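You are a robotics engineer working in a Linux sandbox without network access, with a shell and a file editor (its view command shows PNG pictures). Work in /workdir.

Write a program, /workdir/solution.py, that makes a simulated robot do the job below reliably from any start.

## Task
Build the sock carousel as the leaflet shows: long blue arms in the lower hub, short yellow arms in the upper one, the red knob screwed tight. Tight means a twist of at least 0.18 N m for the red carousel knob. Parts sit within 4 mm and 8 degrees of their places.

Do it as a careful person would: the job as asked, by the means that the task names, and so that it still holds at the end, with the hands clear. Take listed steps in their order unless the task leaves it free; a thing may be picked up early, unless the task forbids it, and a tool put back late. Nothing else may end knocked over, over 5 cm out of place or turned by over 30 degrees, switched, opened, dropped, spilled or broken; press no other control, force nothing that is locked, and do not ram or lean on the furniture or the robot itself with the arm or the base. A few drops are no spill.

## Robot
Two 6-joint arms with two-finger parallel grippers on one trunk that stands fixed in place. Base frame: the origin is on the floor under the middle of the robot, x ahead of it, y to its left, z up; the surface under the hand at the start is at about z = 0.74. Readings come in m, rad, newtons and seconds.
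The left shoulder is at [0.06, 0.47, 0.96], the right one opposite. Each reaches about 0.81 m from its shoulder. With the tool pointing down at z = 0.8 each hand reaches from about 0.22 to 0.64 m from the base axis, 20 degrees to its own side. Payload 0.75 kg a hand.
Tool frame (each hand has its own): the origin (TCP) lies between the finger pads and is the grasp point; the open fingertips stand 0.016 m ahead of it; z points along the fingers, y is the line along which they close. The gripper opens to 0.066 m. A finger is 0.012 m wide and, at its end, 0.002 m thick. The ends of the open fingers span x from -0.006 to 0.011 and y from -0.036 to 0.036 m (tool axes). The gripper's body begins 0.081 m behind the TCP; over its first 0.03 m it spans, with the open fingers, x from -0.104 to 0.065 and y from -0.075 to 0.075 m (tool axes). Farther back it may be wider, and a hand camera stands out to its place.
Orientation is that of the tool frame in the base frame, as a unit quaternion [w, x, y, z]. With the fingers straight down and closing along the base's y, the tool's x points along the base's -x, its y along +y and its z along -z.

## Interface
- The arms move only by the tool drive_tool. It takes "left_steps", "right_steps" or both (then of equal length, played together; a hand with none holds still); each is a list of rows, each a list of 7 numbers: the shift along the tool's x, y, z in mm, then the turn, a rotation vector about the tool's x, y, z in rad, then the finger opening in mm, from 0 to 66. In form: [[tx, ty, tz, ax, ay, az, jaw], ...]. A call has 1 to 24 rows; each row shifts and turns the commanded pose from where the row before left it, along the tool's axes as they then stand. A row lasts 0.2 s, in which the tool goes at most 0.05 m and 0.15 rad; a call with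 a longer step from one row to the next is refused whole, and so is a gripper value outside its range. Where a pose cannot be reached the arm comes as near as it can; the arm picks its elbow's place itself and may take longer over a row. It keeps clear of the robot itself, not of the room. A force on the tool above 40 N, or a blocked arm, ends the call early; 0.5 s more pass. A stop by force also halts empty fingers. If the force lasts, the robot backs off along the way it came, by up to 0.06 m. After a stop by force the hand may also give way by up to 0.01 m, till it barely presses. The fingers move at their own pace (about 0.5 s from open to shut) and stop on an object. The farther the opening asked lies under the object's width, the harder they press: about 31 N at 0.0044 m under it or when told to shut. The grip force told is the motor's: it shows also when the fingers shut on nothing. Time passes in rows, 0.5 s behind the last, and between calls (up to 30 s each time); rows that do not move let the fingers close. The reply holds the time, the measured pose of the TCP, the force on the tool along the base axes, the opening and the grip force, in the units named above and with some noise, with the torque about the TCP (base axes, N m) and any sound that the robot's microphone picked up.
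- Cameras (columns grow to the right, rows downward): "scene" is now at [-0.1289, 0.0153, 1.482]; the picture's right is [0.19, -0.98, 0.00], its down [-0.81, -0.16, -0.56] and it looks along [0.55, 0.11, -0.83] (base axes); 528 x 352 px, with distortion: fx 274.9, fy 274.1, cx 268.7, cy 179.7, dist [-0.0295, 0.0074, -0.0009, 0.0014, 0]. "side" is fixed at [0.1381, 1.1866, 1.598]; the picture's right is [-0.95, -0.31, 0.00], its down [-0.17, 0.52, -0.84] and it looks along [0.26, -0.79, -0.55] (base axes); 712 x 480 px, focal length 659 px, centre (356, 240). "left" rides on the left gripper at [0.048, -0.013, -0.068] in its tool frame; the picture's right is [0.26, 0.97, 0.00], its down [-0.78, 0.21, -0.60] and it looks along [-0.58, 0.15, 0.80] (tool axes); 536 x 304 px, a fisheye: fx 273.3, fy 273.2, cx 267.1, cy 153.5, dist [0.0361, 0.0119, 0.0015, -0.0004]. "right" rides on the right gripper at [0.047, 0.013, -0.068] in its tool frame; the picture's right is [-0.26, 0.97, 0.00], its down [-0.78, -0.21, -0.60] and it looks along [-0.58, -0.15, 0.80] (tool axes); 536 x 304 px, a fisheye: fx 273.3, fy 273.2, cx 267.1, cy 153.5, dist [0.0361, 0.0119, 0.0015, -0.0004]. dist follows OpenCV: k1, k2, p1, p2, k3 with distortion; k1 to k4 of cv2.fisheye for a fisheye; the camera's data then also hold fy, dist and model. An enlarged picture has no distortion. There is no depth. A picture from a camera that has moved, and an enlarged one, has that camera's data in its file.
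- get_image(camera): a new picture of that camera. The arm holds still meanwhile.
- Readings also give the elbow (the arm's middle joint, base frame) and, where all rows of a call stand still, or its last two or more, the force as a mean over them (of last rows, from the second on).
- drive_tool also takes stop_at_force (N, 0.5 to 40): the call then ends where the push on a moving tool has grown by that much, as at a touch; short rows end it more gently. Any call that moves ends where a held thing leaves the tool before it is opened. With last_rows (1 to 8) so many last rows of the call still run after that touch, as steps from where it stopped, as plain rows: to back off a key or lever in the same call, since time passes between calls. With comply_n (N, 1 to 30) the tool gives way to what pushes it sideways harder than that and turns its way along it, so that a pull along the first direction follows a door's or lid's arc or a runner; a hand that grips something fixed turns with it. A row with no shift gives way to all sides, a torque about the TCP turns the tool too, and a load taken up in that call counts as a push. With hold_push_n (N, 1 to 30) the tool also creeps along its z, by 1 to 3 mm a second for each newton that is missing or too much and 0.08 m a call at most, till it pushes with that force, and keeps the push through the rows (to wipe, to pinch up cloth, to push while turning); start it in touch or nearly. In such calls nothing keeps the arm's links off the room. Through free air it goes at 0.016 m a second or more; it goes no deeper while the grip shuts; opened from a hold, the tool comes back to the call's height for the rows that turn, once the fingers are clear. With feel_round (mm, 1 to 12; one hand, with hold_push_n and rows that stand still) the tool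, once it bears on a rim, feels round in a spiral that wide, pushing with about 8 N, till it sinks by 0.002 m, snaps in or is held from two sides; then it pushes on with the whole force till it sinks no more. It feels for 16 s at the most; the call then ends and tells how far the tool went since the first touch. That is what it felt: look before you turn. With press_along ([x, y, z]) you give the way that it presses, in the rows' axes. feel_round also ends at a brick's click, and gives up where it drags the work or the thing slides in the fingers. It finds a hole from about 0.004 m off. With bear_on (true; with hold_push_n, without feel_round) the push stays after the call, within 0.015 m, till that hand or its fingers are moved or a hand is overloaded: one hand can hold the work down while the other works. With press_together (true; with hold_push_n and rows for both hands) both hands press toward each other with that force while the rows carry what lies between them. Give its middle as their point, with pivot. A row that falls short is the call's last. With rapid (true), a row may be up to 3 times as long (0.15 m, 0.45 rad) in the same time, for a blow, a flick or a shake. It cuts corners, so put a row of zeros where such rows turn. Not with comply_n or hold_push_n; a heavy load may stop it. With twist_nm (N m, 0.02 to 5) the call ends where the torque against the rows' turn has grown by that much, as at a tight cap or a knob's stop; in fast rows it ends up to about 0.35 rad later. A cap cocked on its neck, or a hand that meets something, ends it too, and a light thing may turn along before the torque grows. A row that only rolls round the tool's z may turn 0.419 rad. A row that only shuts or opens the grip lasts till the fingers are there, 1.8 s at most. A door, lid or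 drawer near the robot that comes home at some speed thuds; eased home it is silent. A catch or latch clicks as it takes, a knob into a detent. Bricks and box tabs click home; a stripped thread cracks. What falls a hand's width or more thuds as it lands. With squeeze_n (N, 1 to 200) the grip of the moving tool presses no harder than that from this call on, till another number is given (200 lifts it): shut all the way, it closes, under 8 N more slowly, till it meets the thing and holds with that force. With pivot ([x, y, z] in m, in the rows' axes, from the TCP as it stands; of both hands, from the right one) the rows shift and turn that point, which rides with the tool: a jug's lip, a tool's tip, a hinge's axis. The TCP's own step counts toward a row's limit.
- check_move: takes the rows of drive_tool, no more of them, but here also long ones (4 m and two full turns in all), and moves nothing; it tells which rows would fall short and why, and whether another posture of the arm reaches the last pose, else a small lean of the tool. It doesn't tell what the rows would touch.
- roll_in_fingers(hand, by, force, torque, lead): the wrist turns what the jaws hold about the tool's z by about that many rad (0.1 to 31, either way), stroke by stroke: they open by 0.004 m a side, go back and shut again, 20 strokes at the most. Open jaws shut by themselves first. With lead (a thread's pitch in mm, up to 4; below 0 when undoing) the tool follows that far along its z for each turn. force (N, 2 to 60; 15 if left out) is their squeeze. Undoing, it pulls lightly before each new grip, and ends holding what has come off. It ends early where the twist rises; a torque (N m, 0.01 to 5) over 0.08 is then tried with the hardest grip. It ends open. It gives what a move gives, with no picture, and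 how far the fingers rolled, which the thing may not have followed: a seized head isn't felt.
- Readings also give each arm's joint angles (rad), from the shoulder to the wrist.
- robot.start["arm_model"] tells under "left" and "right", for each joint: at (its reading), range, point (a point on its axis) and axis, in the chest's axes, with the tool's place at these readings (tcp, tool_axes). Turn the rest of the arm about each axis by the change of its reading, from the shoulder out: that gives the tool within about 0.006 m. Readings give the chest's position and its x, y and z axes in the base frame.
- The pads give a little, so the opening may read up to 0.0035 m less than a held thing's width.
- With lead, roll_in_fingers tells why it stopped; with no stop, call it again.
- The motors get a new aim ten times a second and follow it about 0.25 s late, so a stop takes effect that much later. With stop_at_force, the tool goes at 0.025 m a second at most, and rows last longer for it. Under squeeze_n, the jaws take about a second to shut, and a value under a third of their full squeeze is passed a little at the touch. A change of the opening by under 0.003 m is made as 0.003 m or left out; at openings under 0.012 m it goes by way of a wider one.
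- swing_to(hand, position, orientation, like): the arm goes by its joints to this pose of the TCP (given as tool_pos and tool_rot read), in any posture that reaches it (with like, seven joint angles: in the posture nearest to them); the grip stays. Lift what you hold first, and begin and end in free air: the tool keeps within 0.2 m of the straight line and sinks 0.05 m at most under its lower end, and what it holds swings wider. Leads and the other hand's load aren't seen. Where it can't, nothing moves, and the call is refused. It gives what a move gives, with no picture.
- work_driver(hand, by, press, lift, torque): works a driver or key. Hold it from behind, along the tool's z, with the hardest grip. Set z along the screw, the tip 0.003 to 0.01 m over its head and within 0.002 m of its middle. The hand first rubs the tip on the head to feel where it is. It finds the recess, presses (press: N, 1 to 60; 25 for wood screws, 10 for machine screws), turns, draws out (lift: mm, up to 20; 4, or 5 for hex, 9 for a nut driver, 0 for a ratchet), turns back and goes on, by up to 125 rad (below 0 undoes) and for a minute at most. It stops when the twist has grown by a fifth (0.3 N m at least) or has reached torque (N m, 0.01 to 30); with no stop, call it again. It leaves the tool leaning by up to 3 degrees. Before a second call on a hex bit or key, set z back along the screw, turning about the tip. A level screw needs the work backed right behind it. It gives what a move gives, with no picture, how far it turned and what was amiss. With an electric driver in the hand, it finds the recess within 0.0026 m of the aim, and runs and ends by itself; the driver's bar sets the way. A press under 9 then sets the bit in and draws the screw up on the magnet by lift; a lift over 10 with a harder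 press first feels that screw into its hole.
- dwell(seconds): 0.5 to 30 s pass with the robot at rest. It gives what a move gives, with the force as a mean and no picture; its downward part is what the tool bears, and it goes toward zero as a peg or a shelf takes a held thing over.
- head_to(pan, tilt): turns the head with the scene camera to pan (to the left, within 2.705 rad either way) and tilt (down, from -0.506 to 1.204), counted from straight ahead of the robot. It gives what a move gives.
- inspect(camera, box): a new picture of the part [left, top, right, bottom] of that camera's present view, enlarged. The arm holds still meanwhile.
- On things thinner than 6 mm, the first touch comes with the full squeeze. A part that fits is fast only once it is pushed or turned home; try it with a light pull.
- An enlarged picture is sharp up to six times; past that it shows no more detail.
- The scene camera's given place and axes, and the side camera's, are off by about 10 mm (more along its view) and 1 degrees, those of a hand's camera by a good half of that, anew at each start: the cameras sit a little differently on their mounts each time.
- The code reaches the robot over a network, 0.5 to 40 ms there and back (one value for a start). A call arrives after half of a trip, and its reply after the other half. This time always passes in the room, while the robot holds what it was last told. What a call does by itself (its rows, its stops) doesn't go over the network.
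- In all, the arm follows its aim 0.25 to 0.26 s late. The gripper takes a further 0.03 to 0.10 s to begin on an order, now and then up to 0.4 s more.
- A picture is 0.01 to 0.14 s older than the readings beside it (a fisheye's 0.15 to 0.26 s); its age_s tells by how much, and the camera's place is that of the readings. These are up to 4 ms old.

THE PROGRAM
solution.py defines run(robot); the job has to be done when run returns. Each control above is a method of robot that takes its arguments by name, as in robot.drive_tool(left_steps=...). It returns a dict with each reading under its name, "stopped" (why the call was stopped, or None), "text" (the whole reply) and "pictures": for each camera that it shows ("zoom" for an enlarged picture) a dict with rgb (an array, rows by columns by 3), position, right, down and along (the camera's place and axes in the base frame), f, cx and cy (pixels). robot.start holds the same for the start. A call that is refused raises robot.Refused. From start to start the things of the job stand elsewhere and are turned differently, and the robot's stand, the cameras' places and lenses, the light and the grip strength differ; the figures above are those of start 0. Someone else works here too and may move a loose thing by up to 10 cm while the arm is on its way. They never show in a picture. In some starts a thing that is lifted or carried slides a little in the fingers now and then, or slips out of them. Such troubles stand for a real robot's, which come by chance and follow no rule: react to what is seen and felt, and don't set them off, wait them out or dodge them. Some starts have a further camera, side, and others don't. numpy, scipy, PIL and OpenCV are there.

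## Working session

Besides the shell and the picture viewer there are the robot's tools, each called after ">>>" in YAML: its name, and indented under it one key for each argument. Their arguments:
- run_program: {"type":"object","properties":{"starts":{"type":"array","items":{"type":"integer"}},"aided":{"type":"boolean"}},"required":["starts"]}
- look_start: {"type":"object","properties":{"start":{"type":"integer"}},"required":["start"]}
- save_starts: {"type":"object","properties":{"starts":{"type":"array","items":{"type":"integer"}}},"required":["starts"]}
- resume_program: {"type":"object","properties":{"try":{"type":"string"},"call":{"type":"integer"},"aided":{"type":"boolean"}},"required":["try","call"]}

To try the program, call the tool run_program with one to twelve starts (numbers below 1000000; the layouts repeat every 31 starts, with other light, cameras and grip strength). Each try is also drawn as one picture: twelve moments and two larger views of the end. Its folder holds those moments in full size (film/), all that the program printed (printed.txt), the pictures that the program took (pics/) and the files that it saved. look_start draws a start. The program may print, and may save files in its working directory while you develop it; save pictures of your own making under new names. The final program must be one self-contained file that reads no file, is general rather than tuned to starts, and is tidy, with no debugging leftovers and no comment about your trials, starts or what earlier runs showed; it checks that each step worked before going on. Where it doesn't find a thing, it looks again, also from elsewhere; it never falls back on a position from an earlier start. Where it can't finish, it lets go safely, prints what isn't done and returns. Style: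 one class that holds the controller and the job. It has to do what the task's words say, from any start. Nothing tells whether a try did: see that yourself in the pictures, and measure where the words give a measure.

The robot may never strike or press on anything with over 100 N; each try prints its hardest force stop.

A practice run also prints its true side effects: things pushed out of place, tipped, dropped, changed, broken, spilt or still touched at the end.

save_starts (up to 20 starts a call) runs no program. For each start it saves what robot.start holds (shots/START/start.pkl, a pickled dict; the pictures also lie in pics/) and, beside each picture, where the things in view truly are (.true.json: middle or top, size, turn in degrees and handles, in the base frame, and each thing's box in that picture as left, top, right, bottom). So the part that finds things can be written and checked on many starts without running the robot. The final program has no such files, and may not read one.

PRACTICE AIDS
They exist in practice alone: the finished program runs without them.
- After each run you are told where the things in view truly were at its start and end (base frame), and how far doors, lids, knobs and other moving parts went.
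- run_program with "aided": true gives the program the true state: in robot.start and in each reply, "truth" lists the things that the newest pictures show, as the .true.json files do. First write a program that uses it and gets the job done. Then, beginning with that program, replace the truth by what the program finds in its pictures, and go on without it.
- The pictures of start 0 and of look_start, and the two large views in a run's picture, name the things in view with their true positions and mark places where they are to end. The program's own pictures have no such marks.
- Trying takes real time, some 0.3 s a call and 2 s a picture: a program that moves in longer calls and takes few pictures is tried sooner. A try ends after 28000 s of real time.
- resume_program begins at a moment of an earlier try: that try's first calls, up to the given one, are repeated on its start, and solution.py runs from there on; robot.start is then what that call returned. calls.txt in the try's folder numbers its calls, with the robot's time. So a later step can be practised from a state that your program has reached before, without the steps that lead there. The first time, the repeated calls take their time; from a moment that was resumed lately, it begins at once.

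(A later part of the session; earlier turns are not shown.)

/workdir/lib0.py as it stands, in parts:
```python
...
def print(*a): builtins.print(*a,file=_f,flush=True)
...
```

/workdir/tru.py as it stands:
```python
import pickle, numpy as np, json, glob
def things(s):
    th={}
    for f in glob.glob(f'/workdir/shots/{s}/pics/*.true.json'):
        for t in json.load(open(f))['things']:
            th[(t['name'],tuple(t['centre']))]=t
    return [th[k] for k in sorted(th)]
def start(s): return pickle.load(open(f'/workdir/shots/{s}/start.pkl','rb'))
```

View /workdir/v/a.png

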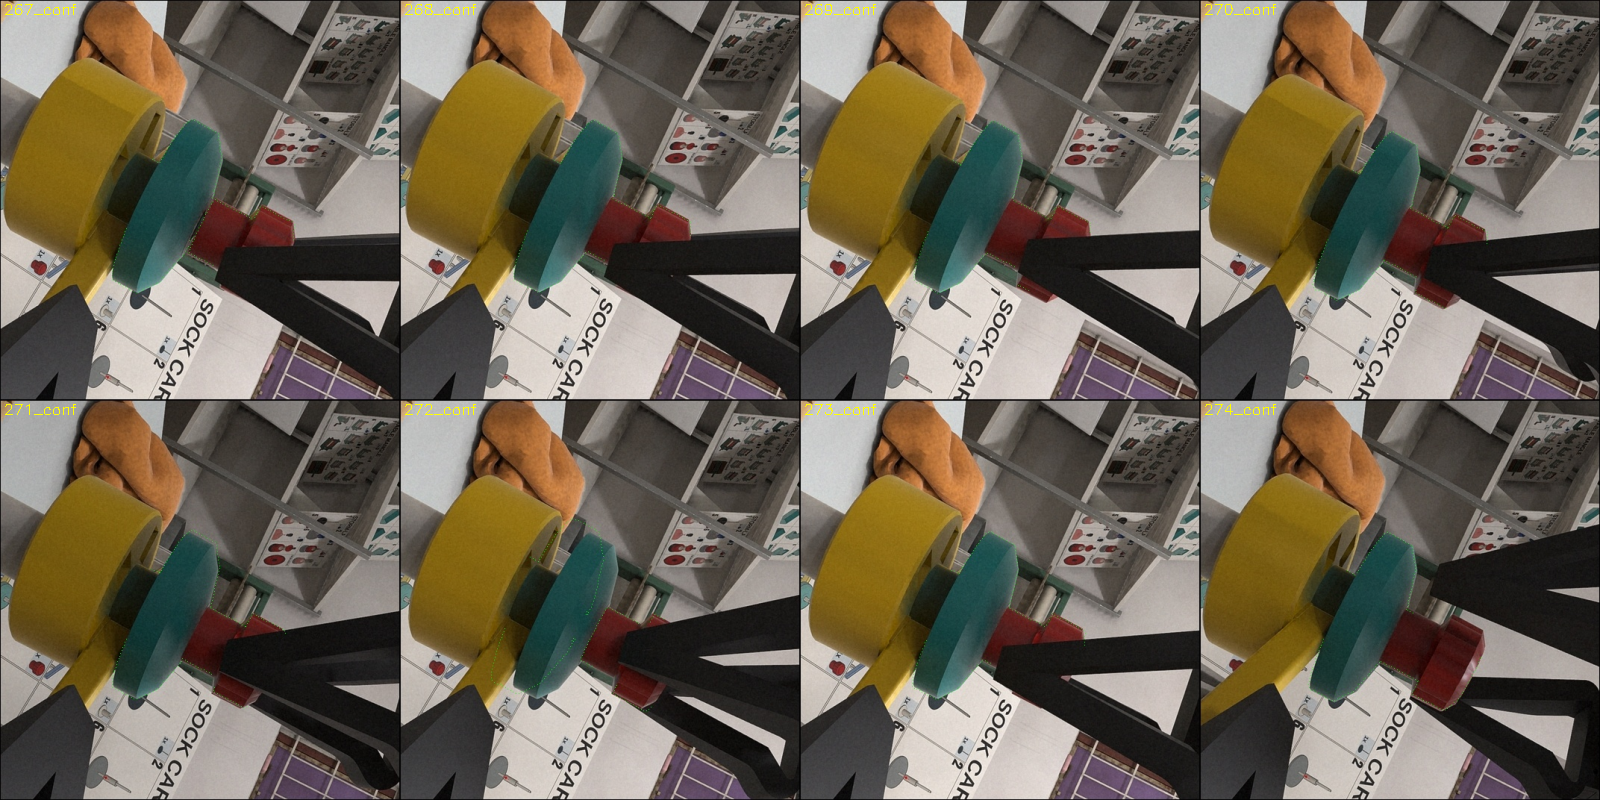

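```bash
cd /workdir; cat > t21.py <<'E'
import tru,numpy as np
for s in range(31):
    T=tru.things(s); f=[t for t in T if t['name']=='carousel foot']; 
    r=lambda n:[t['centre'][:2] for t in T if t['name']==n and abs(t['centre'][2]-.768)<.0015 and t['tilt']<2]
    b,y=r('long blue peg arm'),r('short yellow peg arm')
    print(s,f and f[0]['centre'][:2],'blue',len(b),np.round(np.mean(b,0)*1000) if b else '', sorted(round(p[1]*1000) for p in b),'yellow',len(y),np.round(np.mean(y,0)*1000) if y else '',sorted(round(p[1]*1000) for p in y))
E
python3 t21.py; grep -h "^eye" runs/02[24]*/log.txt | sed 's/.*\] \[/[/'
```

```text
0 [0.397, 0.048] blue 2 [569. 342.] [322, 362] yellow 3 [ 551. -235.] [-275, -235, -195]
1 [0.512, 0.087] blue 2 [618. 375.] [335, 415] yellow 3 [ 601. -222.] [-275, -235, -155]
2 [0.487, -0.034] blue 3 [568. 325.] [285, 325, 365] yellow 5 [ 561. -286.] [-366, -326, -286, -246, -206]
3 [0.528, 0.114] blue 2 [628. 358.] [338, 378] yellow 2 [ 624. -232.] [-252, -212]
4 [0.473, 0.079] blue 1 [618. 415.] [415] yellow 2 [ 585. -215.] [-235, -195]
5 [0.575, 0.078] blue 1 [598. 385.] [385] yellow 4 [ 601. -255.] [-315, -275, -235, -195]
6 [0.482, 0.006] blue 3 [618. 285.] [245, 285, 325] yellow 4 [ 601. -305.] [-365, -325, -285, -245]
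7 [0.538, 0.075] blue 1 [616. 274.] [274] yellow 2 [ 614. -272.] [-311, -232]
8 [0.569, 0.087] blue 1 [595. 376.] [376] yellow 3 [ 601. -195.] [-235, -195, -155]
9 [0.511, 0.071] blue 1 [626. 443.] [443] yellow 4 [ 621. -257.] [-317, -277, -237, -197]
10 [0.539, -0.047] blue 1 [616. 231.] [231] yellow 4 [ 601. -355.] [-415, -375, -335, -295]
11 [0.509, -0.046] blue 2 [620. 220.] [200, 240] yellow 4 [ 611. -343.] [-419, -379, -315, -259]
12 [0.533, 0.077] blue 1 [618. 335.] [335] yellow 2 [ 592. -244.] [-264, -224]
13 [0.525, 0.127] blue 4 [568. 415.] [345, 385, 425, 505] yellow 5 [ 565. -201.] [-278, -238, -198, -173, -119]
14 [0.577, -0.016] blue 2 [618. 255.] [235, 275] yellow 3 [ 608. -391.] [-430, -391, -351]
15 [0.497, -0.042] blue 1 [618. 235.] [235] yellow 4 [ 597. -333.] [-392, -353, -313, -273]
16 [0.466, 0.02] blue 3 [609. 407.] [335, 415, 471] yellow 3 [ 601. -235.] [-275, -235, -195]
17 [0.531, 0.019] blue 2 [622. 334.] [314, 354] yellow 4 [ 601. -215.] [-275, -235, -195, -155]
18 [0.569, 0.043] blue 4 [615. 334.] [275, 315, 354, 394] yellow 4 [ 601. -255.] [-315, -275, -235, -195]
19 [0.536, 0.03] blue 1 [624. 329.] [329] yellow 3 [ 611. -237.] [-277, -237, -197]
20 [0.537, 0.056] blue 2 [618. 351.] [331, 371] yellow 4 [ 616. -259.] [-319, -279, -239, -199]
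21 [0.483, 0.033] blue 3 [617. 230.] [181, 235, 275] yellow 3 [ 601. -335.] [-375, -335, -295]
22 [0.561, -0.075] blue 2 [606. 276.] [217, 336] yellow 3 [ 601. -335.] [-375, -335, -295]
23 [0.532, 0.022] blue 0  [] yellow 3 [ 607. -260.] [-326, -247, -207]
24 [0.396, -0.051] blue 3 [573. 272.] [232, 272, 312] yellow 4 [ 551. -305.] [-365, -325, -285, -245]
25 [0.549, 0.065] blue 2 [626. 364.] [324, 404] yellow 2 [ 601. -215.] [-235, -195]
26 [0.509, 0.081] blue 2 [568. 355.] [295, 415] yellow 4 [ 547. -264.] [-323, -283, -244, -205]
27 [0.564, 0.076] blue 2 [630. 319.] [299, 339] yellow 3 [ 601. -248.] [-315, -235, -195]
28 [0.58, 0.114] blue 2 [618. 355.] [335, 375] yellow 4 [ 601. -255.] [-315, -275, -235, -195]
29 [0.553, 0.054] blue 2 [618. 375.] [335, 415] yellow 5 [ 601. -235.] [-315, -275, -235, -195, -155]
30 [0.53, 0.076] blue 3 [618. 335.] [295, 335, 375] yellow 3 [ 599. -213.] [-280, -200, -160]
[306.    59.49 740.  ]
[358.    45.74 740.  ]
[304.    32.93 740.  ]
[348.   105.09 740.  ]
[354.    34.93 740.  ]
[354.    52.27 740.  ]
[358.    59.65 740.  ]
[356.    83.53 740.  ]
[352.   78.5 740. ]
[358.    16.88 740.  ]
[352.    71.06 740.  ]
[344.    45.42 740.  ]
[352.    50.98 740.  ]
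[350.  -14.4 740. ]
[356.     1.91 740.  ]
[356.    68.14 740.  ]
[296.   103.92 740.  ]
[364.   -36.23 740.  ]
```

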